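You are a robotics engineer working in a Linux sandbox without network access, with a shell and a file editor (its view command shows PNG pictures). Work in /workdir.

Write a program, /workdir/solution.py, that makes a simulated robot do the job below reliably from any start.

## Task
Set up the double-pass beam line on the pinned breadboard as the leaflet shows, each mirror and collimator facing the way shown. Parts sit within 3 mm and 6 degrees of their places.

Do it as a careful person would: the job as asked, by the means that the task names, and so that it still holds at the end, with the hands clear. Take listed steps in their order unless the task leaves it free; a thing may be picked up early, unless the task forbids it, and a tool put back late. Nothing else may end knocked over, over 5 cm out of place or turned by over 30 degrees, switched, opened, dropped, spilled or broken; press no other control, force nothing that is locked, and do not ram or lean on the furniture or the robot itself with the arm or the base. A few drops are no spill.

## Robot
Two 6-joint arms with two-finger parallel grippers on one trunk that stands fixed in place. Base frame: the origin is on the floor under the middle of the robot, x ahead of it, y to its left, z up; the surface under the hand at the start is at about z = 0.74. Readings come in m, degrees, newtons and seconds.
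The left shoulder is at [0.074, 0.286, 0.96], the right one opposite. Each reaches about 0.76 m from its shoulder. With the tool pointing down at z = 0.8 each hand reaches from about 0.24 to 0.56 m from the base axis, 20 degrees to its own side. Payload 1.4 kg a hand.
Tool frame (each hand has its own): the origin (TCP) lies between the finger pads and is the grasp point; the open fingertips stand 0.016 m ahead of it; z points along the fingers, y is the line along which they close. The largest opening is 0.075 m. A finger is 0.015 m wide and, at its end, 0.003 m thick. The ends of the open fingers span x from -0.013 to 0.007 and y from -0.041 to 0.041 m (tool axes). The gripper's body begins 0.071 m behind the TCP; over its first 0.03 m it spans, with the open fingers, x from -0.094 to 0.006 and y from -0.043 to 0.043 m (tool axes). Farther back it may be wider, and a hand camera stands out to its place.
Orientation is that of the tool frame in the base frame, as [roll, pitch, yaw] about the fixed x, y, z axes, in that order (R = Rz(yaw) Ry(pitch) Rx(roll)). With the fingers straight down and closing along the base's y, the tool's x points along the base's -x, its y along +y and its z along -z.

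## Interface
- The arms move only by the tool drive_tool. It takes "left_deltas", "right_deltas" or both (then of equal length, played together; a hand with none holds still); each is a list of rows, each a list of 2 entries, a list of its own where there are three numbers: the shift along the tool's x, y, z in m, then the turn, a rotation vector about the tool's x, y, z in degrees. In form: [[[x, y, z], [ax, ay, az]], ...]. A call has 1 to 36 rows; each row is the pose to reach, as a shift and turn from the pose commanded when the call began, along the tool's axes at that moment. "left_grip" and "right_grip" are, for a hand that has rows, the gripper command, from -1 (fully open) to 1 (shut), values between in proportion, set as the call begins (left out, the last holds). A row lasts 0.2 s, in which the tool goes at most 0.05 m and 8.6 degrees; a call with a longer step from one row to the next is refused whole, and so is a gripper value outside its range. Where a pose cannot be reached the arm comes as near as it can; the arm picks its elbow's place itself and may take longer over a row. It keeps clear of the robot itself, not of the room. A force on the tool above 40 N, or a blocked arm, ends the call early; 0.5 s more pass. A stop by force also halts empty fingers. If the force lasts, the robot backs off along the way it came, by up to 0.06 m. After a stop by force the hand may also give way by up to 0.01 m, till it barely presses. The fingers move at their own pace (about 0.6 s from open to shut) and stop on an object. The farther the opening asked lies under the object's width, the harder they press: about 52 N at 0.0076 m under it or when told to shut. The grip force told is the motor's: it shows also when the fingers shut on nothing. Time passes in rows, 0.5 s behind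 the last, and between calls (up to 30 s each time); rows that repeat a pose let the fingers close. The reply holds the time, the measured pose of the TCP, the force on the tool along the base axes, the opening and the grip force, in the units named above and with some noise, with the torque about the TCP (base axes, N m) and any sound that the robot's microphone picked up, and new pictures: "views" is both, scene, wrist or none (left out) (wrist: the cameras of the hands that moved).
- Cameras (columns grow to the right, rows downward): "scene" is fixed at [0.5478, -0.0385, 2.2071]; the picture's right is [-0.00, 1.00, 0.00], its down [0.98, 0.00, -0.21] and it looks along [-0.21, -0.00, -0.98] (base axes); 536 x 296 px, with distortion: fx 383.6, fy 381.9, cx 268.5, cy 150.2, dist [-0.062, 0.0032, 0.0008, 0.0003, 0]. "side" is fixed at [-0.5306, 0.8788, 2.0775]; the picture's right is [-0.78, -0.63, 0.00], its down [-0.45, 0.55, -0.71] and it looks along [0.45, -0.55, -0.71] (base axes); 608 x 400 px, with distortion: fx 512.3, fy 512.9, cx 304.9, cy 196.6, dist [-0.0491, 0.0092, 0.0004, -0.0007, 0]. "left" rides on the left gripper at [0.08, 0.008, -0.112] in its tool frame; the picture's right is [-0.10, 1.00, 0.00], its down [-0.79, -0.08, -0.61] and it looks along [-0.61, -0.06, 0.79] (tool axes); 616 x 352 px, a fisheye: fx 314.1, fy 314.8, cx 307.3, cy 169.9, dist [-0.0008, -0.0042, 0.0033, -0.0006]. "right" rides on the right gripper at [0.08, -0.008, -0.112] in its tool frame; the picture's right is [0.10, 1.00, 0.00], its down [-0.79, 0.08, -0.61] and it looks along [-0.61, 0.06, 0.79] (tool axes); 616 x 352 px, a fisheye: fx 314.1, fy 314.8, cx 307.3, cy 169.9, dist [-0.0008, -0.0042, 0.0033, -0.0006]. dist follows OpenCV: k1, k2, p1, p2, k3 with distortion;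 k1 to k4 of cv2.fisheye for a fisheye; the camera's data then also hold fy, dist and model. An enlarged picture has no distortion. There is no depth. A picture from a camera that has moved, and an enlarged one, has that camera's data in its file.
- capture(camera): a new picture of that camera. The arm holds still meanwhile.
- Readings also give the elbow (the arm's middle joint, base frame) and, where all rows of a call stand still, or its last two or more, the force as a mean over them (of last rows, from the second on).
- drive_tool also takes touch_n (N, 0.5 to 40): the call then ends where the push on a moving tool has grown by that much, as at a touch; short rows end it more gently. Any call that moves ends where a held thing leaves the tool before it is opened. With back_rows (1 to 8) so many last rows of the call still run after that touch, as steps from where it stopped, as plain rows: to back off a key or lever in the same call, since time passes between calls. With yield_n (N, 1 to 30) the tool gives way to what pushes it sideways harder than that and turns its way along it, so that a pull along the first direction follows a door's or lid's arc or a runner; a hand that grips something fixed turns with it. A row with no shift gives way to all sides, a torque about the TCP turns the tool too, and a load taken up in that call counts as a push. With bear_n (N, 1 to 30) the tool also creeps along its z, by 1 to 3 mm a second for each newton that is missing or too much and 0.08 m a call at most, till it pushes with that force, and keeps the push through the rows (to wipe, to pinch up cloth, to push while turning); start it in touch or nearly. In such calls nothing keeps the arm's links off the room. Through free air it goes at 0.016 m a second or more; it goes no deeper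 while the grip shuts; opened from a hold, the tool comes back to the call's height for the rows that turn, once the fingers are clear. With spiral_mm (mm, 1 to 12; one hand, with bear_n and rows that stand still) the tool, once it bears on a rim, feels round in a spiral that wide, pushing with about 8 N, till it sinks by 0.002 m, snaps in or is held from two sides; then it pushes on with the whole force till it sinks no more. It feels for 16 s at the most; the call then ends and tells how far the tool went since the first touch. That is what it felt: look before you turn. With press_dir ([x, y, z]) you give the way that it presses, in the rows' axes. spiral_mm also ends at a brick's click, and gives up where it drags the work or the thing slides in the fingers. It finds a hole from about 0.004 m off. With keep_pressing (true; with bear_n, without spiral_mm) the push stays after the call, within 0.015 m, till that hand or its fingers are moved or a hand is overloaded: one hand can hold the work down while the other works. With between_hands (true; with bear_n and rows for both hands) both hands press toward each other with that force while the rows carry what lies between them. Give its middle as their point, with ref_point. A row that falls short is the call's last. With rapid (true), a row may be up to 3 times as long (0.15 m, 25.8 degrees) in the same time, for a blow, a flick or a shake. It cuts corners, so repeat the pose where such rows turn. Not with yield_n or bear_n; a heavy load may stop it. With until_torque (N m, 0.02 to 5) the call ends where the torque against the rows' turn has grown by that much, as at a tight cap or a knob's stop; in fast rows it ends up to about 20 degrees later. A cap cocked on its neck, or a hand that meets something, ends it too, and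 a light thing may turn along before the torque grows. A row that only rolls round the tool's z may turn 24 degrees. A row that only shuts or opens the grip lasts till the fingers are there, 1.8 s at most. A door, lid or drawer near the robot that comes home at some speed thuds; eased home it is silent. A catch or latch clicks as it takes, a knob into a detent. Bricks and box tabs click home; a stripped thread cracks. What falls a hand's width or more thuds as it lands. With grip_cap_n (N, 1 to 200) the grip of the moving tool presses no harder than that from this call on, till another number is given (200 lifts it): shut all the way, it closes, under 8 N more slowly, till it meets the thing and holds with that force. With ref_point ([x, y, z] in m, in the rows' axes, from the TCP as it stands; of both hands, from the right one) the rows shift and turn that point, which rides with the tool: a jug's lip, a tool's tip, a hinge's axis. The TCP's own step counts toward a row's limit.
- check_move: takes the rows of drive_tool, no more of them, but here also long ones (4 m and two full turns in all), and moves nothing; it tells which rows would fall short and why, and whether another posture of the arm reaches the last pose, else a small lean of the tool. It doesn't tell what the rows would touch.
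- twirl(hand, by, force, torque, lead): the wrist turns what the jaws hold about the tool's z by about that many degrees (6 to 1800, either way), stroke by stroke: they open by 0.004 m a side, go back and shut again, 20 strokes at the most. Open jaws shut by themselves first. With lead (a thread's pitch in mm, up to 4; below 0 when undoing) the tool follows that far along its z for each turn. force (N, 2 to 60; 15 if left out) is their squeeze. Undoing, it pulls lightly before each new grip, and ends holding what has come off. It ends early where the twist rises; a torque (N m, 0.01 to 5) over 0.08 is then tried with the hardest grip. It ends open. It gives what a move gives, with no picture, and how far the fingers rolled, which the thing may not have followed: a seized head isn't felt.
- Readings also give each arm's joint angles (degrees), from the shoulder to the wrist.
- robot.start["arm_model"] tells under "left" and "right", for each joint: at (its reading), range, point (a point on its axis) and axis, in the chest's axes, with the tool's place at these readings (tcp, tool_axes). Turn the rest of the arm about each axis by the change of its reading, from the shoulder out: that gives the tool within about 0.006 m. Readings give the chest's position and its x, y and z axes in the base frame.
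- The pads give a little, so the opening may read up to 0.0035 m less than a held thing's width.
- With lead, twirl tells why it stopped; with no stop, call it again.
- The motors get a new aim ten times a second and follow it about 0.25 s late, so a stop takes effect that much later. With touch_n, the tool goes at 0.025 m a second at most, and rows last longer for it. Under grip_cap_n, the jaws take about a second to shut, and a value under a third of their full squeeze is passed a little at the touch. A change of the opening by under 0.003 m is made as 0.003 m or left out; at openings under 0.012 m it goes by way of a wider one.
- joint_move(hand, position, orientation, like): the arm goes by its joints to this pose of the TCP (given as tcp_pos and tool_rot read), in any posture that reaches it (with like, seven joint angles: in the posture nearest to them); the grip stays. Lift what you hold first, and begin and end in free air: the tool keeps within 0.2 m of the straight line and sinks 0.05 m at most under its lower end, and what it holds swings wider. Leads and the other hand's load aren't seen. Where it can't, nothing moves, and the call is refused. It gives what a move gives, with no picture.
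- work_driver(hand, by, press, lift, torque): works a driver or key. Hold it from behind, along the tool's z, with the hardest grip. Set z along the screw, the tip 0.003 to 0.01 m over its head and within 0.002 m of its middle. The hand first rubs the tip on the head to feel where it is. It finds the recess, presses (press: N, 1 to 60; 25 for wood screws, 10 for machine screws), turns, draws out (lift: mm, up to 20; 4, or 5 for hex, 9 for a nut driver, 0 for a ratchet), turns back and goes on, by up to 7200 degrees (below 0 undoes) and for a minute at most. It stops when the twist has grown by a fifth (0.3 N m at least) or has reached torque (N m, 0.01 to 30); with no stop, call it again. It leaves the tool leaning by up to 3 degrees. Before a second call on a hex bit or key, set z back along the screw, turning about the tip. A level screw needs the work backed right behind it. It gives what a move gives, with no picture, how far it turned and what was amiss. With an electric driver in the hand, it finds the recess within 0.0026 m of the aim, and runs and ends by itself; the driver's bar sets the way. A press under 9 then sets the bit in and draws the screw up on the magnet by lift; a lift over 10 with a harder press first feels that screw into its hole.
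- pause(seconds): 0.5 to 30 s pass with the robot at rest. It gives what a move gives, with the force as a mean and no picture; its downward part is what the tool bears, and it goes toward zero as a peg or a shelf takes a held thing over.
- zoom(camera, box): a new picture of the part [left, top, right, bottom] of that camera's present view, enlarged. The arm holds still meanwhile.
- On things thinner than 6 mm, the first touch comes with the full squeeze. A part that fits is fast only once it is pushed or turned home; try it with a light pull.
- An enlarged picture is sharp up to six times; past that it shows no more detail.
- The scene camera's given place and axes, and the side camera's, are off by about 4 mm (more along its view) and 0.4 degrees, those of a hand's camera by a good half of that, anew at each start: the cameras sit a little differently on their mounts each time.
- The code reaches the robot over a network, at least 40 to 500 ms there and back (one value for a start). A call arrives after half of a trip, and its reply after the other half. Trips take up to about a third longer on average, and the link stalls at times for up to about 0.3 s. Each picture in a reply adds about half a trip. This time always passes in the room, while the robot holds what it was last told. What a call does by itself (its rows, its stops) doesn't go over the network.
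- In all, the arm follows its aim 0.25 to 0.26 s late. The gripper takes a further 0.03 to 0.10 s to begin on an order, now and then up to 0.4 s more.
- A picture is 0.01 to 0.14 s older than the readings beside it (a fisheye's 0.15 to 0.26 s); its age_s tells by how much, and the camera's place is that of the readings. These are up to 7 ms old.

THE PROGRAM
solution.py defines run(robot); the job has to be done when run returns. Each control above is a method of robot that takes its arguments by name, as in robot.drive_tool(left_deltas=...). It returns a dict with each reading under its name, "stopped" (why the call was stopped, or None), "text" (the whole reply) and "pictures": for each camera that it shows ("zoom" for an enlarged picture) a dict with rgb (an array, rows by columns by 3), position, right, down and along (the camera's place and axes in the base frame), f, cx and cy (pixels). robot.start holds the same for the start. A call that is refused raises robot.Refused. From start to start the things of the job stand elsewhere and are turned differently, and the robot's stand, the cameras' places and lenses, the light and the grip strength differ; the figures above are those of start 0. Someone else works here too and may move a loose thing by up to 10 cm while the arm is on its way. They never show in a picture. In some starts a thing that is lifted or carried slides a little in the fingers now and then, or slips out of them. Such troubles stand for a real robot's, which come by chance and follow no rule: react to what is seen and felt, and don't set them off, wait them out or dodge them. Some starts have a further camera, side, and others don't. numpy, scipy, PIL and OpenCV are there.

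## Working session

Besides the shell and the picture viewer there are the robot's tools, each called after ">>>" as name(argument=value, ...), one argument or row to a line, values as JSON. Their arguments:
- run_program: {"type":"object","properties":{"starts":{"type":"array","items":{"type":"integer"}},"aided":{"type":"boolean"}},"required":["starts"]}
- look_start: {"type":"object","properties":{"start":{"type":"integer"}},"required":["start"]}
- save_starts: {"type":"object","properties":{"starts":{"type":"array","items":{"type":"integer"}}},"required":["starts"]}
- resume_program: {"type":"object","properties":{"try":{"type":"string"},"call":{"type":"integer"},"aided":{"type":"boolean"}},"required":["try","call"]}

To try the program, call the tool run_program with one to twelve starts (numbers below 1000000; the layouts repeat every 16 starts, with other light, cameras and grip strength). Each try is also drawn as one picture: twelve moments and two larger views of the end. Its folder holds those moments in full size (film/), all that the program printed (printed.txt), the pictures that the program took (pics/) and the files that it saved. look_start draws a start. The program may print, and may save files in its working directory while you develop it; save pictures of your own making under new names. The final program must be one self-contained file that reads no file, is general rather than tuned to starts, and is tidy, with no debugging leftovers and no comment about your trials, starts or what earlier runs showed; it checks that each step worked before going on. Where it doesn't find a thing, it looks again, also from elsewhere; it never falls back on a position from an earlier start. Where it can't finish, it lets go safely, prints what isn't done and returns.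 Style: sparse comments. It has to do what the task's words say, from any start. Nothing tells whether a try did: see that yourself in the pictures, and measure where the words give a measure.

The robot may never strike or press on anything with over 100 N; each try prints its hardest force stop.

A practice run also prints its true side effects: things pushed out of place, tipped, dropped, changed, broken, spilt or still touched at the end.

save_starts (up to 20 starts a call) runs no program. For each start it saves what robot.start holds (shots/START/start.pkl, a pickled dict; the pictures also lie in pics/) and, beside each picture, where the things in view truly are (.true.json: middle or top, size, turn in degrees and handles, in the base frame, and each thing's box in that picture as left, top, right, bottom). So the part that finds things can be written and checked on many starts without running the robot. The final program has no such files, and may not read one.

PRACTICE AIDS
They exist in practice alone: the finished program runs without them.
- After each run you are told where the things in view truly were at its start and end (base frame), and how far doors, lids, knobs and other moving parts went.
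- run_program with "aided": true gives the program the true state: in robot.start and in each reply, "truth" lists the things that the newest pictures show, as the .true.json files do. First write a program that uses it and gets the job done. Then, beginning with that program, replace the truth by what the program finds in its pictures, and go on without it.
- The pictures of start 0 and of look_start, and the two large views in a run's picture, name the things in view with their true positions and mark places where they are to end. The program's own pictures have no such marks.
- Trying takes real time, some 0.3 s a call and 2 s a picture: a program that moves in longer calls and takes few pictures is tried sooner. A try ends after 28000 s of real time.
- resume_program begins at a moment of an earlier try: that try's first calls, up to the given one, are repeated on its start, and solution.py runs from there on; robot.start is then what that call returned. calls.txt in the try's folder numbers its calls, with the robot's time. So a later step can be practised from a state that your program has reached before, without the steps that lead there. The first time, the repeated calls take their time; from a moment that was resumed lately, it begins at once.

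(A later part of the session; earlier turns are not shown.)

```bash
cd /workdir; cat src/p1*.py src/p2*.py
```

```text
"""Sets up the double-pass beam line on the pinned breadboard.

Lengths are in mm, angles in degrees. The world frame is the board's: its origin lies in the
middle of the board's top, x points away from the robot and y to the robot's left.
"""
from collections import namedtuple
from contextlib import suppress
from copy import copy
from functools import cache, cached_property
from itertools import product

import cv2
import numpy as np
from scipy.spatial import ConvexHull, KDTree
from scipy.spatial.transform import Rotation

RAD = np.pi / 180
TABLE = -12.0
NOTHING = np.zeros((0, 3))


class Trouble(Exception):
    """A step did not work."""


# ---------------------------------------------------------------- geometry

def pose(R=np.eye(3), p=(0, 0, 0)):
    T = np.eye(4)
    T[:3, :3], T[:3, 3] = R, p
    return T


def shift(x=0, y=0, z=0):
    return pose(p=(x, y, z))


def turn(axis, angle):
    """Turn about x, y or z; takes arrays of angles too."""
    a = np.asarray(angle) * RAD
    i, j = {'x': (1, 2), 'y': (2, 0), 'z': (0, 1)}[axis]
    T = np.tile(np.eye(4), a.shape + (1, 1))
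    T[..., i, i] = T[..., j, j] = np.cos(a)
    T[..., j, i] = np.sin(a)
    T[..., i, j] = -np.sin(a)
    return T


inv = np.linalg.inv


def apply(T, P):
    return np.asarray(P, float) @ T[:3, :3].T + T[:3, 3]


def apply_each(poses, P):
    return P @ poses[:, :3, :3].transpose(0, 2, 1) + poses[:, None, :3, 3]


def twist(x):
    return pose(Rotation.from_rotvec(x[3:], degrees=True).as_matrix(), x[:3])


def untwist(T):
    return np.concatenate([T[..., :3, 3], Rotation.from_matrix(T[..., :3, :3]).as_rotvec(degrees=True)], -1)


def norm(v):
    return np.linalg.norm(v, axis=-1)


def unit(v):
    return v / (norm(v)[..., None] + 1e-12)


def heading(T):
    return np.arctan2(T[1, 0], T[0, 0]) / RAD


def turned(T, angle):
    """A pose turned on the spot about the vertical."""
    return np.concatenate([(turn('z', angle) @ T)[..., :3], T[..., 3:]], -1)


def spread(*sigmas):
    return np.diag(np.square(np.array(sigmas, float)))


def thin_out(points, gap):
    return points[np.unique(np.round(points / gap), axis=0, return_index=True)[1]]


def tool_down(yaw=0, lean=0, roll=0):
    return turn('z', yaw) @ turn('y', -lean) @ turn('x', roll) @ turn('y', 180)


def block(x0, x1, y0, y1, z0, z1, corner=0, bevel=0):
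    levels = [(z0, 0), (z1 - bevel, 0), (z1, bevel)] if bevel else [(z0, 0), (z1, 0)]
    points = []
    for z, k in levels:
        c = corner + 0.41 * k if corner else k
        for x, sx in ((x0, 1), (x1, -1)):
            for y, sy in ((min(y0, y1), 1), (max(y0, y1), -1)):
                points += [(x + sx * c, y + sy * k, z), (x + sx * k, y + sy * c, z)]
    return np.unique(np.array(points, float), axis=0)


def ring(axis, level, u, v, radius, n=24):
    t = np.arange(n) * 2 * np.pi / n
    return np.insert(np.c_[u + radius * np.cos(t), v + radius * np.sin(t)], axis, level, axis=1)


def rod(axis, start, end, u, v, radius, n=24):
    return np.vstack([ring(axis, level, u, v, radius, n) for level in (start, end)])


def disc(axis, level, u, v, radius, facing):
    return ring(axis, level, u, v, radius), np.eye(3)[axis] * facing


class Body:
    """Convex solids, with discs and lines drawn on them."""
    OUTLINE, CREASE, LINE, RED_LINE = range(4)

    def __init__(self, solids, discs=(), lines=(), step=1.2):
        self.hulls = [ConvexHull(points) for points in solids]
        self.planes = [np.unique(hull.equations.round(6), axis=0) for hull in self.hulls]
        self.corners = np.vstack(solids)
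        self.centre = (self.corners.min(0) + self.corners.max(0)) / 2
        self.radius = norm(self.corners - self.centre).max()
        self.discs, self.lines, self.step = discs, lines, step

    @cached_property
    def edges(self):
        """Points along all edges: place, direction, the normals on both sides, kind."""
        found, up = [], np.array([0, 0, 1.0])
        for hull in self.hulls:
            normals = hull.equations[:, :3]
            for f, (triangle, others) in enumerate(zip(hull.simplices, hull.neighbors)):
                for m, g in enumerate(others):
                    cos = normals[f] @ normals[g]
                    if g > f and cos < 0.9999:
                        a, b = hull.points[np.delete(triangle, m)]
                        found.append((a, b, normals[f], normals[g], self.CREASE if cos < 0.85 else self.OUTLINE))
        for points, normal in self.discs:
            found += [(a, b, normal, normal, self.CREASE) for a, b in zip(points, np.roll(points, 1, 0))]
        found += [(np.r_[a, 0.0], np.r_[b, 0.0], up, up, kind) for a, b, kind in self.lines]
        rows = []
        for a, b, *rest in found:
            n = max(1, round(norm((b - a) / self.step)))
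            if norm(b - a) > 0.5:
                rows += [(a + (b - a) * (k + 0.5) / n, unit(b - a), *rest) for k in range(n)]
        return [np.array(column) for column in zip(*rows)]

    @cached_property
    def skin(self):
        """Points about 3 mm apart all over the surface."""
        points = []
        for hull in self.hulls:
            for a, b, c in hull.points[hull.simplices]:
                n = int(max(norm(b - a), norm(c - a), norm(c - b)) / 3) + 1
                points += [a + ((b - a) * i + (c - a) * j) / n for i in range(n + 1) for j in range(n + 1 - i)]
        return thin_out(np.array(points), 2.5)

    def distance(self, P):
        """A lower bound of the points' distance, negative inside."""
        return np.min([(P @ planes[:, :3].T + planes[:, 3]).max(-1) for planes in self.planes], 0)

    def crossings(self, P, Q, grow=0.0):
        """For each solid, where the lines from P (0) to Q (1) enter and leave it."""
        for planes in self.planes:
            a = P @ planes[:, :3].T + planes[:, 3] - grow
            b = Q @ planes[:, :3].T + planes[:, 3] - grow
            t = a / (a - b + 1e-12)
            enter = np.where(a > 0, np.where(b > 0, 2, t), 0).max(-1)
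            yield enter, np.where((a <= 0) & (b > 0), t, 1).min(-1)

    def blocks(self, P, Q, grow=0.0):
        """Which of the lines from P to Q pass through the body."""
        D = Q - P
        t = np.clip(((self.centre - P) * D).sum(1) / ((D * D).sum(1) + 1e-9), 0, 1)
        near = np.flatnonzero(norm(P + t[:, None] * D - self.centre) < self.radius + 2 * max(grow, 0))
        hit = np.zeros(len(P), bool)
        if len(near):
            for enter, leave in self.crossings(P[near], Q if Q.ndim == 1 else Q[near], grow):
                hit[near] |= enter < leave
        return hit

    def seen_edges(self, eye):
        P, D, left, right, kind = self.edges
        ray = unit(eye - P)
        a, b = (ray * left).sum(1), (ray * right).sum(1)
        outline = (a > 0.08) != (b > 0.08)
        k = np.flatnonzero(outline | ((kind != self.OUTLINE) & (a > 0.15) & (b > 0.15)))
        k = k[~self.blocks(P[k], eye, -0.15)]
        return P[k], D[k], np.where(outline[k], self.OUTLINE, kind[k])


def hidden(P, eye, covers):
    """Which points are hidden from the eye by covers, given as (body, pose, margin)."""
    out = np.zeros(len(P), bool)
    for body, T, margin in covers:
        back = inv(T)
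        out |= body.blocks(apply(back, P), apply(back, eye), margin)
    return out


# ---------------------------------------------------------------- the hand, the bench and the parts

def finger_piece(*levels):
    return np.array([(x, y, z) for z, far, thick in levels for x in (7.5, far) for y in (0, thick)], float)


FINGER_PIECES = [finger_piece((16, -5, 2.5), (-12, -31, 6.5)),
                 finger_piece((-12, -31, 6.5), (-34, -54, 15.5)),
                 finger_piece((-34, -54, 15.5), (-45, -94, 20), (-55, -94, 24), (-71, -94, 24))]
FINGERS = {side: Body([piece * (1, side, 1) for piece in FINGER_PIECES]) for side in (1, -1)}
PALM = Body([block(-94, 9, -52, 52, -101, -68), block(-80, -8, -36, 36, -200, -101)])
CAMERA = Body([apply(shift(86, 0, -128) @ turn('y', -37.6), block(-13, 13, -23, 23, -13, 13)),
               block(-14, 80, -16, 16, -140, -120)])
LIMBS = [Body([block(-45, 45, -45, 45, -45, 300)]), Body([block(-45, 280, -45, 45, -35, 105)]),
         Body([block(-45, 110, -45, 45, -60, 60)])]


def hand_bodies(opening):
    return [(FINGERS[side], shift(y=side * opening / 2)) for side in (1, -1)] + [(PALM, np.eye(4))]


@cache
def hand_points(opening):
    points = [apply(T, np.vstack([body.corners, thin_out(body.skin, 20)]))
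              for body, T in hand_bodies(opening) + [(CAMERA, np.eye(4))]]
    return np.vstack(points)


# The leaflet's plan: what stands where, and how it is turned.
FAR_ROW = ['input collimator', 'isolator', 'holder', 'splitter', 'modulator', 'holder', 'holder', 'iris', 'end mirror']
STATIONS = [(name, shift(43, 168 - 42 * k) @ turn('z', -90)) for k, name in enumerate(FAR_ROW)] + [
    ('folding mirror', shift(-43, 42) @ turn('z', -90)), ('holder', shift(-43, -21) @ turn('z', -90)),
    ('shutter', shift(-43, -84) @ turn('z', -90)), ('output collimator', shift(-43, -168) @ turn('z', 90))]
PINNED = len(STATIONS)
HOLDER_OF = {'red frame': 2, 'blue frame': 5, 'yellow frame': 6, 'green frame': 10}
STATIONS += [(name, STATIONS[k][1] @ shift(z=8)) for name, k in HOLDER_OF.items()]
BEAM = [((43, 166), (43, -166)), ((-43, 40), (-43, -166)), ((40, 42), (-40, 42))]
PIN_HEIGHT, POST_HEIGHT, RACK_FLOOR = 7.4, 26.0, -6.0


def board_lines():
    lines = [(a, b, Body.RED_LINE) for a, b in BEAM]
    for _, T in STATIONS[:PINNED]:
        x, y = T[:2, 3]
        for s in (1, -1):
            lines.append(((x - 26, y + s * 12.86), (x + 26, y + s * 12.86), Body.LINE))
            lines.append(((x + s * 27.86, y - 11), (x + s * 27.86, y + 11), Body.LINE))
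    return lines


BOARD = Body([block(-79, 79, -194, 194, TABLE, 0)], lines=board_lines(), step=3.5)
RACK = Body([block(-76, 63, -338, -240, TABLE, RACK_FLOOR)])
# Kept clear of: the bench, the board with its pins, the rack, the things at both ends of the bench, the wall.
FIXTURES = Body([block(-2000, 2000, -2000, 2000, -500, TABLE), block(-79, 79, -194, 194, TABLE, PIN_HEIGHT),
                 RACK.corners, block(0, 140, 385, 1200, TABLE, 45), block(-260, 0, 405, 1200, TABLE, 5),
                 block(170, 600, 440, 1200, TABLE, 300), block(-260, 460, -1500, -380, TABLE, 97),
                 block(400, 900, -2000, 2000, TABLE, 2000)])
# In the robot's own frame: its deck, and the room that it keeps round the deck and the shoulders.
DECK = Body([block(-300, 162, -520, 520, 0, 863)])
TRUNK = Body([block(-300, 168, -520, 520, 0, 875)] + [rod(2, 0, 1100, 60, y, 85, 8) for y in (-300, 0, 300)])
LEAFLET_SLOPE = 28
LEAFLET_PICTURES = [[(-193, 27), (-10, 27), (-10, 102), (-193, 102)], [(192, 62), (36, 26), (7, 68), (165, 102)]]


HUES = {'red': 359, 'orange': 28, 'gold': 39, 'yellow': 49, 'green': 136, 'teal': 188, 'blue': 223, 'purple': 265}
PAINTS = [*HUES, 'black', 'metal']


def on_board(point, margin=0):
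    return abs(point[0]) < 79 + margin and abs(point[1]) < 194 + margin


def ground(point):
    """The height of the top that lies under a point."""
    return 0 if on_board(point) else RACK_FLOOR if RACK.distance(np.r_[point[:2], TABLE + 1]) < 0 else TABLE


def leaflet_stand(half_width):
    return Body([np.array([(x, y, z) for y in (-half_width, half_width)
                           for x, z in ((0, 0), (140, 265), (200, 265), (200, 0))], float)])


BASE = block(-11.8, 11.8, -26.8, 26.8, 0.4, 7.9)


class Kind:
    """A kind of part: its painted solids, and the pairs of faces (direction, from, to) it can be held by."""

    def __init__(self, solids, discs, pinches, twofold=True, base=True, step=1.2):
        if base:
            solids = solids + [(BASE, 'metal')]
            discs = discs + [disc(2, 8, 0, s * 21.5, 2.35, 1) for s in (1, -1)]
        self.body = Body([points for points, _ in solids], discs, step=step)
        self.paints, self.pinches, self.twofold = [paint for _, paint in solids], pinches, twofold
        self.base_pinches, self.safe_lean = ([(90, -26.8, 26.8, 1)], 14) if base else ([], 0)

    @cached_property
    def spots(self):
        """Points on the painted faces, their normals and their paints."""
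        found = []
        for hull, planes, paint in zip(self.body.hulls, self.body.planes, self.paints):
            P = thin_out(Body([hull.points]).skin, 3.5)
            heights = P @ planes[:, :3].T + planes[:, 3]
            N = planes[heights.argmax(1), :3]
            edge = ((heights > -0.9) & (N @ planes[:, :3].T < 0.8)).any(1)
            keep = ~edge & (self.body.distance(P + N) > 0) & (paint is not None)
            for points, _ in self.body.discs:
                keep &= norm(P - points.mean(0)) > norm(points[0] - points.mean(0)) + 1
            found += [(p, n, PAINTS.index(paint)) for p, n in zip(P[keep], N[keep])]
        return [np.array(column) for column in zip(*found)]

    @cached_property
    def rests(self):
        """The poses in which it can lie on a level top, upright first."""
        corners = self.body.corners
        centre = np.average([hull.points.mean(0) for hull in self.body.hulls], 0, [h.volume for h in self.body.hulls])
        found = [np.eye(4)]
        for plane in np.unique(ConvexHull(corners).equations.round(3), axis=0):
            T = pose(Rotation.align_vectors([(0, 0, -1)], [plane[:3]])[0].as_matrix())
            T = shift(*-apply(T, self.body.centre)[:2], -plane[3]) @ T
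            P = apply(T, corners)
            edges = ConvexHull(P[P[:, 2] < 0.4, :2]).equations
            stable = (edges @ np.r_[apply(T, centre)[:2], 1]).max() < -1 and T[2, 2] > -0.8
            if stable and all(T[2, :3] @ other[2, :3] < 0.97 for other in found):
                found.append(T)
        return found

    def release(self, rest, grasp):
        """A lean against its rest that brings a slanting hand more upright. Let go so, the part settles by itself."""
        T = self.rests[rest]
        x, y, z = (T @ grasp)[:3, 2]
        angle = np.clip(np.arctan2(np.hypot(x, y), -z) / RAD - 35, 0, self.safe_lean)
        leant = twist(np.r_[0, 0, 0, unit(np.array([-y, x, 0])) * angle]) @ T
        return inv(T) @ shift(z=-apply(leant, self.body.corners)[:, 2].min()) @ leant

    @cached_property
    def reversed_edges(self):
        return KDTree(apply(turn('z', 180), self.body.edges[0]))

    def seen_spots(self, eye):
        P, N, paints = self.spots
        k = np.flatnonzero((unit(eye - P) * N).sum(1) > 0.25)
        k = k[~self.body.blocks(P[k], eye, -0.15)]
        return P[k], paints[k]

    @cache
    def grasps(self, rest):
        """Tool poses in the part's frame that suit this rest and the upright one, the widths held, and costs."""
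        grid = np.arange(-50.0, 51)
        x, z = np.meshgrid(grid, grid)
        inside = np.minimum(np.minimum(7.5 - x, 16 - z), (x + 5 + 0.93 * (16 - z)) * 0.73)
        pad, bulk = np.float32([(inside > (0 if rest else 2)) & (z > -14), inside > -3])
        depth = bulk * np.float32(1 + np.maximum(2 - z, 0) ** 2 / 30)

        def headroom(T, width):
            return apply(T, hand_points(round(width)))[:, 2].min() + T[2, 0] * x + T[2, 2] * z

        pinches = self.pinches + self.base_pinches * bool(rest)
        pinches = [(turn('z', direction - 90) @ shift(z=25), *others) for direction, *others in pinches]
        if rest:
            pinches.append((turn('x', 90), self.body.corners[:, 2].min(), self.body.hulls[0].max_bound[2], 1))
        found = []
        for axes, low, high, price in pinches:
            A, width = axes @ shift(y=(low + high) / 2), high - low
            P, Q = (apply(A, np.stack([x, 0 * x + y, z], -1)) for y in (-50, 50))
            spans = list(self.body.crossings(P, Q))
            front = np.max([np.where(a < b, 50 - 100 * a, -50) for a, b in spans], 0) - width / 2
            back = np.max([np.where(a < b, 100 * b - 50, -50) for a, b in spans], 0) - width / 2
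            maps = np.float32([(abs(front) < 0.35) & (abs(back) < 0.35), np.maximum(front, back) > 0.5,
                               np.maximum(front, back) > -width / 2])
            for yaw, lean in product((0, 180), range(-175, 181, 5)):
                R = tool_down(yaw, lean)
                if (self.rests[rest] @ A @ R)[2, 2] > -0.35:
                    continue
                M = R[:3:2, :3:2]
                face, knobs, matter = (cv2.warpAffine(m, np.c_[M, 50 - M @ (50, 50)], (101, 101),
                                                      flags=cv2.INTER_LINEAR | cv2.WARP_INVERSE_MAP) for m in maps)
                area, struck, covered = (cv2.filter2D(m, -1, k, borderType=cv2.BORDER_CONSTANT)
                                         for m, k in ((face, pad), (knobs, bulk), (matter, depth)))
                cost = 2 * (1 - np.minimum(area, 160) / 160) ** 2 + covered / 900 + 0.004 * abs(x)
                if (A @ R)[2, 2] < -0.3:
                    upright = self.release(0, A @ R) if rest else np.eye(4)
                    cost += 0.12 * np.maximum(16 - headroom(upright @ A @ R, width), 0)
                floored = headroom(self.rests[rest] @ A @ R, width + 16) < 1
                cost[(struck > 0.5) | (area < 20) | (covered > 1200) | floored] = np.inf
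                i = np.unravel_index(cost.argmin(), cost.shape)
                if np.isfinite(cost[i]):
                    found.append((A @ R @ shift(x[i], 0, z[i]), width, cost[i] + price))
        return [np.array(column) for column in zip(*found)] or [np.zeros((0, 4, 4)), np.zeros(0), np.zeros(0)]


HOUSING = (-6.9, 6.9, -15, 15, 9.3, 45.9, 1.5, 0.9)


def both_faces(level, height, radius):
    return [disc(0, s * (level + 0.2), 0, height, radius, s) for s in (1, -1)]


def square_pinches(x, y, price=0.2):
    return [(0, -x, x, 0), (90, -y, y, price)]


def collimator(paint):
    return Kind([(block(*HOUSING), paint), (rod(0, -16.2, -6.9, 0, 30, 4, 12), None),
                 (rod(0, -19.9, -16.2, 0, 30, 2.7, 12), None)], [disc(0, 7.1, 0, 30, 4.8, 1)],
                square_pinches(6.9, 15), False)


def mirror(paint, angle):
    solids = [(block(-4, 5, -14, 14, 8, 46, 2, 1.3), paint), (rod(0, -5.45, -4, 0, 30, 10.4, 32), None)]
    solids += [(rod(0, 5, 15.8, -9 * s, 30 + 11 * s, 4, 10), None) for s in (1, -1)]
    return Kind([(apply(turn('z', angle), points), colour) for points, colour in solids], [],
                [(angle, -5.45, 5, 0.6), (angle + 90, -14, 14, 0)], False)


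def posts(foot, top):
    back = np.vstack([block(-6.9, 6.9, 13.3, 17.05, foot, top - 3), block(-6.9, 6.9, 14.5, 17.05, foot, top)])
    jaw = np.vstack([block(3.35, 6.9, 9.35, 13.3, foot, top - 3), block(4.5, 6.9, 9.35, 13.3, foot, top)])
    return [back * (1, s, 1) for s in (1, -1)] + [jaw * (k, s, 1) for s in (1, -1) for k in (1, -1)]


def frame(name, surround=(), step=1.2):
    outline = [(11.4, 0), (12.9, 1.5), (12.9, 43.7), (8.9, 47.7)]
    plate = np.array([(x, s * y, z) for x in (-2.95, 2.95) for s in (1, -1) for y, z in outline])
    return Kind([(plate, name.split()[0])] + [(points, None) for points in surround], both_faces(2.95, 22, 7.3),
                square_pinches(2.95, 12.9, 0.5), base=False, step=step)


KINDS = {
    'input collimator': collimator('teal'),
    'output collimator': collimator('blue'),
    'end mirror': mirror('red', 0),
    'folding mirror': mirror('metal', 225),
    'shutter': Kind([(block(*HOUSING), 'orange')], both_faces(6.9, 30, 3.5), square_pinches(6.9, 15)),
    'modulator': Kind([(block(-11.9, 11.9, -15, 15, 8, 44, 1.4, 0.8), 'purple'),
                       (rod(2, 44, 51.5, 0, 0, 3.4, 12), None)],
                      both_faces(11.9, 30, 2), square_pinches(11.9, 15)),
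    'isolator': Kind([(rod(0, -13.8, 13.8, 0, 29.8, 13.95, 32), 'gold'),
                      (block(-10.8, 10.8, -11.6, 11.6, 8.4, 20.3, 1), 'black')],
                     both_faces(13.8, 29.8, 2.5), square_pinches(13.8, 14, 0.5)),
    'splitter': Kind([(block(-11.8, 11.8, -14.5, 14.5, 40.1, 44.9, 1.2), 'metal'),
                      (block(-9.9, 9.9, -9.9, 9.9, 20.4, 40.1, 0.3), None),
                      (block(-11.7, 11.7, -14.5, 14.5, 8.8, 20.4, 1.3), 'black')], [], square_pinches(11.8, 14.5)),
    'iris': Kind([(rod(0, -3.7, 3.7, 0, 29.8, 14.8, 32), 'black'), (block(-3.7, 3.7, -5.9, 5.9, 8.4, 17, 0.8), 'black'),
                  (rod(2, 42, 53.8, 0, 0, 1.5, 8), None)], both_faces(3.7, 29.8, 8.4), square_pinches(3.7, 14.8, 1.5)),
    'holder': Kind([(points, 'black') for points in posts(8, 34)], [], square_pinches(6.9, 17.05)),
    **{name: frame(name, step=0.6) for name in HOLDER_OF},
}


@cache
def filled_board(stations):
    solids = [apply(T, hull.points) for name, T in (STATIONS[k] for k in stations) for hull in KINDS[name].body.hulls]
    return Body(solids + [BOARD.corners], lines=BOARD.lines, step=BOARD.step)


RACK_POSTS = Body(posts(0, 16))
# A frame together with the slot that it stands in, by the height of its foot.
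SLOTTED = {(name, level): frame(name, surround) for name in HOLDER_OF for level, surround in (
    (RACK_FLOOR, posts(0, 16)), (8, posts(0, POST_HEIGHT) + [BASE - (0, 0, 8)]))}
# Between the fingers a frame shows its rim alone, and the short edges across that tell how it sits.
HELD = {name: frame(name, step=(0.2, 1.5, 1.5)) for name in HOLDER_OF}


class Part:
    def __init__(self, name, T, score=1.0):
        self.name, self.kind, self.T, self.score = name, KINDS[name], T, score
        self.station, self.carries, self.failures = None, 0, []

    @property
    def middle(self):
        return apply(self.T, self.kind.body.centre)

    def dislike(self, arm, grasp):
        """A cost for grasps like those that have failed."""
        return sum(1 + 1.5 * (other is arm) for other, tried in self.failures if tried[:3, 2] @ grasp[:3, 2] > 0.97)

    @property
    def rest(self):
        return int(np.argmax([rest[2, :3] @ self.T[2, :3] for rest in self.kind.rests]))

    @property
    def grasps(self):
        return self.kind.grasps(self.rest)

    @property
    def with_slot(self):
        """How it looks together with the slot that it stands in; None if it stands in none."""
        return SLOTTED.get((self.name, round(self.settled[2, 3]))) if self.T[2, 2] > 0.95 else None

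    @property
    def settled(self):
        """The nearest pose in which it rests on the bench, on the board or in a slot."""
        rest = self.kind.rests[self.rest]
        T = self.T @ inv(rest)
        top, slot = ground(self.middle), 8 if on_board(self.middle) else RACK_FLOOR
        slotted = self.name in HOLDER_OF and not self.rest and T[2, 3] > (top + slot) / 2
        return shift(*T[:2, 3], slot if slotted else top) @ turn('z', heading(T)) @ rest


class Load:
    """A part in the fingers; hold is its pose in the tool's frame, anchor the one it had since it last slid."""

    def __init__(self, part, hold, grasp, width):
        self.part, self.source, self.width, self.score, self.jammed = part, part.T, width, 0.6, False
        # The pads centre the part and set it square to them.
        self.hold = self.anchor = twist(untwist(hold @ grasp) * (1, 0, 1, 0, 1, 0)) @ inv(grasp)

    @property
    def points(self):
        return apply(self.hold, self.part.kind.body.corners)

    @property
    def foot(self):
        return self.hold[:3, 3]


def is_home(T, goal):
    off = untwist(inv(goal) @ T)
    return norm(off[:2]) < 3.2 and -4 < off[2] < 2.5 and norm(off[3:]) < 4.5
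```

```bash
cd /workdir; cat src/p3*.py
```

```text
# ---------------------------------------------------------------- the arms

UPPER_ARM, FOREARM, FOREARM_RISE, WRIST = 264.0, 245.0, 60.0, 74.0
TOOL = pose([[0, 0, 1], [0, 1, 0], [-1, 0, 0]], (166.3, 0, -44))
JOINT_LOW = np.array([-110, -45, 2, -88, 20, -118.0])
JOINT_HIGH = np.array([110, 118, 170, 88, 160, 118.0])
LINK_MASSES = [(1, 1.4, (0, 0, 132)), (2, 1.0, (122, 0, 30)), (3, 0.45, (37, 0, 0)), (4, 0.35, (0, 0, 0)),
               (5, 0.7, (76, 0, -19))]
FINGERTIP = (0, 0, 16.0)
# Fine moves use the shoulder and two wrist joints alone. Three joints bear the arm's weight.
STEERED, LOADED = np.array([[0, 1, 0, 1, 1, 0], [0, 1, 1, 1, 0, 0]], bool)
# How far the steered joints give under a load, per N and per mm that a degree moves it.
COMPLIANCE = np.array([0, 0.041, 0, 0.18, 0.18, 0])
# Calibration: joint offsets, sag per N m, gear play, the camera's mount, the arm's stand.
CAL_START = np.r_[np.zeros(6), 0, 0.04, 0.1, 0.3, 0.3, 0.3, -0.26, -0.07, -0.05, -0.05, -0.15, -0.1, np.zeros(12)]
CAL_SPREAD = np.r_[[2.5] * 6, 0.01, 0.05, 0.1, 0.3, 0.4, 0.4, [0.1] * 6, 2.5, 2.5, 2.5, 0.25, 0.25, 0.25,
                   40, 40, 8, 0.7, 0.7, 3]


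def links(side, q):
    """The frames after each joint, in the robot's frame."""
    q = np.asarray(q, float)
    steps = [shift(60, 300 * side, 960) @ turn('z', -side * q[..., 0]),
             shift(20) @ turn('y', q[..., 1]),
             shift(z=UPPER_ARM) @ turn('y', q[..., 2] - 90),
             shift(FOREARM, 0, FOREARM_RISE) @ turn('y', q[..., 3]),
             shift(WRIST) @ turn('z', side * (q[..., 4] - 90)),
             turn('x', -side * q[..., 5])]
    for k in range(1, 6):
        steps[k] = steps[k - 1] @ steps[k]
    return steps


def forward(side, q):
    return links(side, q)[5] @ TOOL


def backward(side, T):
    """Joint angles for tool poses, and how much further the arm could stretch."""
    x, z = T[..., :3, 0], T[..., :3, 2]
    w = (T @ inv(TOOL))[..., :3, 3] - (60, 300 * side, 960)
    out = unit(w * (1, 1, 0))
    across = np.cross((0, 0, 1), out)
    sideways = (z * across).sum(-1)
    ahead = unit(z - sideways[..., None] * across)
    w = w - 20 * out - WRIST * ahead
    r, h = (w * out).sum(-1), w[..., 2]
    d, fore = np.hypot(r, h), np.hypot(FOREARM, FOREARM_RISE)
    shoulder = np.pi / 2 - np.arctan2(h, r) - np.arccos(
        np.clip((UPPER_ARM ** 2 + d * d - fore ** 2) / (2 * UPPER_ARM * d), -1, 1))
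    elbow = np.arctan2(FOREARM_RISE, FOREARM) + np.arccos(
        np.clip((d * d - UPPER_ARM ** 2 - fore ** 2) / (2 * UPPER_ARM * fore), -1, 1))
    pitch = np.arctan2(-ahead[..., 2], (ahead * out).sum(-1))
    x0 = np.cross(across, ahead)
    q = [-side * np.arctan2(out[..., 1], out[..., 0]), shoulder, elbow, pitch - shoulder - elbow + np.pi / 2,
         np.pi / 2 + side * np.arcsin(np.clip(sideways, -1, 1)),
         -side * np.arctan2((x * np.cross(z, x0)).sum(-1), (x * x0).sum(-1))]
    return np.stack(q, -1) / RAD, UPPER_ARM + fore - d


def gravity_torque(side, q):
    frames = links(side, q)
    axes = [0 * frames[0][..., :3, 2]] + [F[..., :3, 1] for F in frames[1:4]] + [
        side * frames[4][..., :3, 2], -side * frames[5][..., :3, 0]]
    torque = np.zeros(np.shape(q))
    for k, mass, place in LINK_MASSES:
        centre = (frames[k] @ np.r_[place, 1.0])[..., :3]
        for j in range(1, k + 1):
            lever = (centre - frames[j][..., :3, 3]) / 1000
            torque[..., j] += (axes[j] * np.cross(lever, (0, 0, -9.81 * mass))).sum(-1)
    return torque


def picture_pose(picture):
    u, _, vt = np.linalg.svd(np.array([picture['right'], picture['down'], picture['along']], float).T)
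    return pose(u @ vt, np.array(picture['position']) * 1000)


class Arm:
    """One arm, steered joint by joint so that the joints' friction can be allowed for."""

    def __init__(self, robot, name, stand):
        self.robot, self.name, self.stand, self.load = robot, name, stand, None
        self.side = 1 if name == 'left' else -1
        self.cal, self.cal_cov, self.sightings = CAL_START.copy(), np.diag(CAL_SPREAD ** 2), []
        # How far the command must lead a joint that moves up (first row) or down.
        self.lead = np.array([[0.65, 1.4, 0.8, 1.2, 1.15, 0.9], [-0.65, -2.3, -1.0, -1.1, -1.15, -0.9]])
        self.ways = np.eye(6)[STEERED]
        self.lens = robot.start['pictures'][name]
        self.mount = inv(self.read_pose(robot.start)) @ picture_pose(self.lens)
        self.command, self.stopped, self.blocked = backward(self.side, self.read_pose(robot.start))[0], False, False
        self.take(robot.start)

    def read_pose(self, reply):
        R = Rotation.from_euler('xyz', reply[self.name + '_tool_rot'], degrees=True).as_matrix()
        return pose(R, np.array(reply[self.name + '_tcp_pos']) * 1000)

    def take(self, reply):
        """Notes a reply; the joint angles and the tool's pose, both rounded, refine each other."""
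        self.opening, self.angles = reply[self.name + '_width'] * 1000, reply[self.name + '_joint angles']
        q, steps = np.delete(self.angles, 2), np.vstack([np.zeros(6), 0.01 * np.eye(6)])
        off = untwist(inv(self.read_pose(reply)) @ forward(self.side, q + steps)) * (0.4, 0.4, 0.4, 0.8, 0.8, 0.8)
        J = (off[1:] - off[0]) / 0.01
        self.read = q - np.linalg.solve(J @ J.T + np.eye(6), J @ off[0])
        self.strain = np.tanh((self.command - self.read) / 0.4)

    @property
    def q(self):
        return self.read + self.cal[12:18] * self.strain

    def tool(self, q=None, cal=None):
        """Where the tool truly is at these joint angles."""
        q, cal = self.q if q is None else q, self.cal if cal is None else cal
        true = q + cal[:6] + cal[6:12] * gravity_torque(self.side, q)
        return twist(cal[24:]) @ self.stand @ forward(self.side, true)

    @property
    def eye(self):
        return self.mount @ twist(self.cal[18:24])

    @property
    def load_points(self):
        return self.load.points if self.load else NOTHING

    def solve(self, T):
        """Joint angles that truly bring the tool to T, and the room left to the arm's limits."""
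        true, stretch = backward(self.side, inv(twist(self.cal[24:]) @ self.stand) @ T)
        q = true - self.cal[:6]
        for _ in range(2):
            q = true - self.cal[:6] - self.cal[6:12] * gravity_torque(self.side, q)
        return q, np.minimum(self.room(q), stretch)

    @staticmethod
    def room(q):
        bend = (q[..., 2] * RAD - np.arctan2(FOREARM_RISE, FOREARM)).clip(0)
        stretch = (UPPER_ARM + np.hypot(FOREARM, FOREARM_RISE)) * (1 - np.cos(bend / 2))
        return np.minimum(stretch, 1.5 * np.minimum(q - JOINT_LOW, JOINT_HIGH - q).min(-1))

    def board_errors(self, cal, sightings):
        read, strain, seen = (np.array([s[k] for s in sightings]) for k in range(3))
        return untwist(self.tool(read + cal[12:18] * strain, cal) @ self.mount @ twist(cal[18:24]) @ seen)

    def board_slopes(self, sightings):
        errors = self.board_errors(self.cal, sightings)
        steps = np.eye(len(self.cal)) * 1e-3
        return errors, np.stack([self.board_errors(self.cal + s, sightings) - errors for s in steps], -1) / 1e-3

    def board_doubt(self):
        """Covariance of the board's pose as this arm would see it now."""
        J = self.board_slopes([(self.read, self.strain, inv(self.tool() @ self.eye))])[1][0]
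        return J @ self.cal_cov @ J.T + J[:, :6] @ J[:, :6].T * 0.15 ** 2

    def learn(self, seen, cov):
        """Calibrates the arm anew with one more sighting of the board (its pose in the camera's frame)."""
        self.sightings.append((self.read, self.strain, seen, cov))
        for _ in range(3):
            errors, J = self.board_slopes(self.sightings)
            noise = np.array([s[3] for s in self.sightings]) + J[..., :6] @ J[..., :6].transpose(0, 2, 1) * 0.05 ** 2
            W = inv(noise + spread(0.2, 0.2, 0.2, 0.03, 0.03, 0.03))
            misfit = np.einsum('ni,nij,nj->n', errors, W, errors)
            W /= (1 + misfit / max(20, 3 * np.median(misfit)))[:, None, None]
            JW = J.transpose(0, 2, 1) @ W
            self.cal_cov = inv((JW @ J).sum(0) + np.diag(CAL_SPREAD ** -2))
            pull = (JW @ errors[..., None]).sum(0)[:, 0] + (self.cal - CAL_START) / CAL_SPREAD ** 2
            self.cal = self.cal - self.cal_cov @ pull

    def call(self, control, **arguments):
        try:
            return getattr(self.robot, control)(**arguments)
        except self.robot.Refused as refusal:
            raise Trouble(f'a move of the {self.name} arm was refused: {refusal}') from refusal

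    def jump(self, q):
        """An absolute move in free air; afterwards the commanded pose is known."""
        T = forward(self.side, q)
        reply = self.call('joint_move', hand=self.name, position=(T[:3, 3] / 1000).tolist(), like=list(self.angles),
                          orientation=Rotation.from_matrix(T[:3, :3]).as_euler('xyz', degrees=True).tolist())
        self.command, self.stopped = np.array(q, float), False
        self.take(reply)

    def rows_needed(self, start, end, length, angle):
        poses = forward(self.side, np.linspace(start, end, 9))
        steps = 8 * untwist(inv(poses[:-1]) @ poses[1:])
        return int(max(norm(steps[:, :3]).max() / length, norm(steps[:, 3:]).max() / angle)) + 1

    def send(self, commands, opening=None):
        rows = [self.command]
        for q in np.clip(commands, JOINT_LOW + 0.3, JOINT_HIGH - 0.3):
            rows += list(np.linspace(rows[-1], q, self.rows_needed(rows[-1], q, 48, 8.2) + 1)[1:])
        grip = {} if opening is None else {self.name + '_grip': float(np.clip(1 - opening / 37.5, -1, 1))}
        for first in range(1, len(rows), 36):
            batch = np.array(rows[first:first + 36])
            deltas = untwist(inv(forward(self.side, self.command)) @ forward(self.side, batch))
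            deltas = [[(d[:3] / 1000).tolist(), d[3:].tolist()] for d in deltas]
            reply = self.call('drive_tool', **{self.name + '_deltas': deltas}, **grip)
            self.command = batch[-1]
            self.take(reply)
            if reply['stopped'] or 'out of reach' in reply['text']:
                self.command, self.stopped = self.read, True
                raise Trouble(f'the {self.name} arm was stopped: {reply["stopped"] or "out of reach"}')

    def follow(self, path, opening=None, gain=0.0):
        """Moves through joint angles, a row each. A joint's command leads it, and slackens at the end.
        With a gain, the leads are corrected by where the joints came to rest."""
        commands, last, lead, way = [], self.q, self.command - self.q, np.zeros(6)
        for q in path:
            way = np.where(abs(q - last) > 0.004, np.sign(q - last), way)
            new = np.where(way == 0, lead, np.where(way > 0, *self.lead))
            if np.any(new != lead):
                commands.append(last + new)
            commands.append(q + new)
            last, lead = q, new
        slack = np.where(way == 0, lead, np.where(LOADED, self.lead.mean(0), 0.75 * lead))
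        self.send(commands + [commands[-1]] * 3 + [last + slack], opening)
        self.blocked = abs(self.q - last).max() > 1.8
        if not self.blocked:
            self.lead -= gain * np.clip(self.q - last, -1, 1) * [way > 0, way < 0]
            self.lead = np.clip(self.lead, [[0.2], [-4]], [[3], [-0.2]])

    def glide(self, path, joints=STEERED, gain=0.0):
        """A fine move. The parked elbow gives a little as the shoulder turns; by how much is learnt."""
        start = self.q
        self.follow(np.where(joints, path, start), gain=gain)
        change = self.q - start
        if gain and abs(change[1]) > 3 and not self.blocked:
            self.ways[0, 2] += 0.3 * (np.clip(change[2] / change[1], -0.1, 0.1) - self.ways[0, 2])

    def line(self, start, end, pace=1.0):
        """A smooth joint-space path."""
        n = max(self.rows_needed(start, end, 28 * pace, 5 * pace) + 1, 4)
        return list(start + (end - start) * (0.5 - 0.5 * np.cos(np.pi * np.arange(1, n + 1) / n))[:, None])

    def steer(self, q, point, goal, count=3):
        """Joint angles near these that bring a point of the tool to the goal by a fine move."""
        ways = self.ways[:count]
        for _ in range(4):
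            here, *moved = apply_each(self.tool(np.vstack([q, q + 0.1 * ways])), np.array([point]))[:, 0]
            q = q + np.linalg.lstsq((moved - here).T / 0.1, goal - here, rcond=0.06)[0] @ ways
        return q

    def above(self, q, height, point=FINGERTIP):
        return self.steer(q, point, apply(self.tool(q), point) + (0, 0, height), 2)

    def swung(self, q, height, point):
        """Joint angles that hold the point higher by the shoulder alone, on an arc."""
        step = 0.5 * self.ways[0]
        return q + step * height / (apply(self.tool(q + step), point)[2] - apply(self.tool(q), point)[2])

    def lower(self, q, height, point=FINGERTIP):
        """Goes to above these joint angles and brings a point of the tool straight down to its place there."""
        self.follow(self.line(self.q, self.above(q, height, point)), gain=0.25)
        self.reach(point, apply(self.tool(q), point))

    def reach(self, point, goal):
        self.glide(self.line(self.q, self.steer(self.q, point, goal), 0.35), gain=0.5)

    def home_in(self, point, goal, tolerance, height=0):
        """Nudges the steered joints until the point is at the goal, or a swing of that height short of it."""
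        for attempt in range(10):
            q = self.swung(self.steer(self.q, point, goal), height, point)
            off = abs(q - self.q) > np.multiply(tolerance, 1 + attempt / 8) @ np.eye(6)[STEERED]
            if not off[STEERED].any() or self.blocked or abs(q - self.q).max() > 4:
                break
            self.glide(self.line(self.q, q), off & STEERED, 0.35)
        return not off[STEERED].any()

    def shake(self, point, goal, force):
        """Takes a point to a goal and pushes it down. The wrist circles meanwhile, which undoes its friction."""
        q = self.steer(self.q, point, goal)
        here, *moved = apply_each(self.tool(np.vstack([q, q + np.eye(6)])), np.array([point]))[:, 0, 2]
        change = np.where(STEERED, q - self.q, 0) + force * COMPLIANCE * (here - moved)
        start = self.eased()
        start[1], start[5] = self.q[1] + self.lead[0, 1], self.q[5]
        k = np.arange(1, 27)[:, None]
        circles = (0, 0, 0, 1.8, 1.8, 1.5) * np.sin((k * (0, 0, 0, 60, 60, 45) + (0, 0, 0, 90, 0, 0)) * RAD)
        self.send(start + change * np.minimum(k / 13, 1) + circles * np.clip(np.minimum(k / 2, (25 - k) / 3), 0, 1))

    def eased(self):
        """A command under which the steered joints rest where they are, pushing on nothing."""
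        return np.where(STEERED, self.q + self.lead.mean(0), self.command)

    def rise(self, height):
        self.glide(self.line(self.q, self.above(self.q, height), 0.4))

    def holds(self, width):
        return max(width - 4.5, 1.5) < self.opening < width + 2

    def grip(self, opening):
        self.send([self.command] * 2, opening)

    def look(self, size, point=None):
        """An enlarged picture, size px wide, round a point or else ahead of the fingers."""
        camera, lens = self.tool() @ self.eye, self.lens
        shape = np.array(lens['rgb'].shape[1::-1])
        centre = np.array([lens['cx'], 0])
        if point is not None:
            ray = unit(apply(inv(camera), point))
            centre = (lens['cx'], lens['cy']) + lens['f'] * np.arccos(ray[2]) * unit(ray[:2])
        corner = np.clip(centre - size / 2, 0, shape - size).round().astype(int)
        picture = self.robot.zoom(camera=self.name, box=[*corner.tolist(), *(corner + size).tolist()])
        margin = 1.5 + 1.5 * np.sqrt(self.cal_cov[18:21, 18:21].diagonal().max())
        return View(picture['pictures']['zoom'], camera, self.covers(margin)[:3] + [self.deck])

    @property
    def deck(self):
        return DECK, twist(self.cal[24:]) @ self.stand, 3

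    def covers(self, margin):
        T = self.tool()
        limbs = zip(LIMBS, T @ inv(forward(self.side, self.q)) @ np.array(links(self.side, self.q)[1:4]))
        return [(body, T @ at, margin) for body, at in hand_bodies(self.opening) + [(CAMERA, np.eye(4))]] + [
            (body, at, margin) for body, at in limbs]
```

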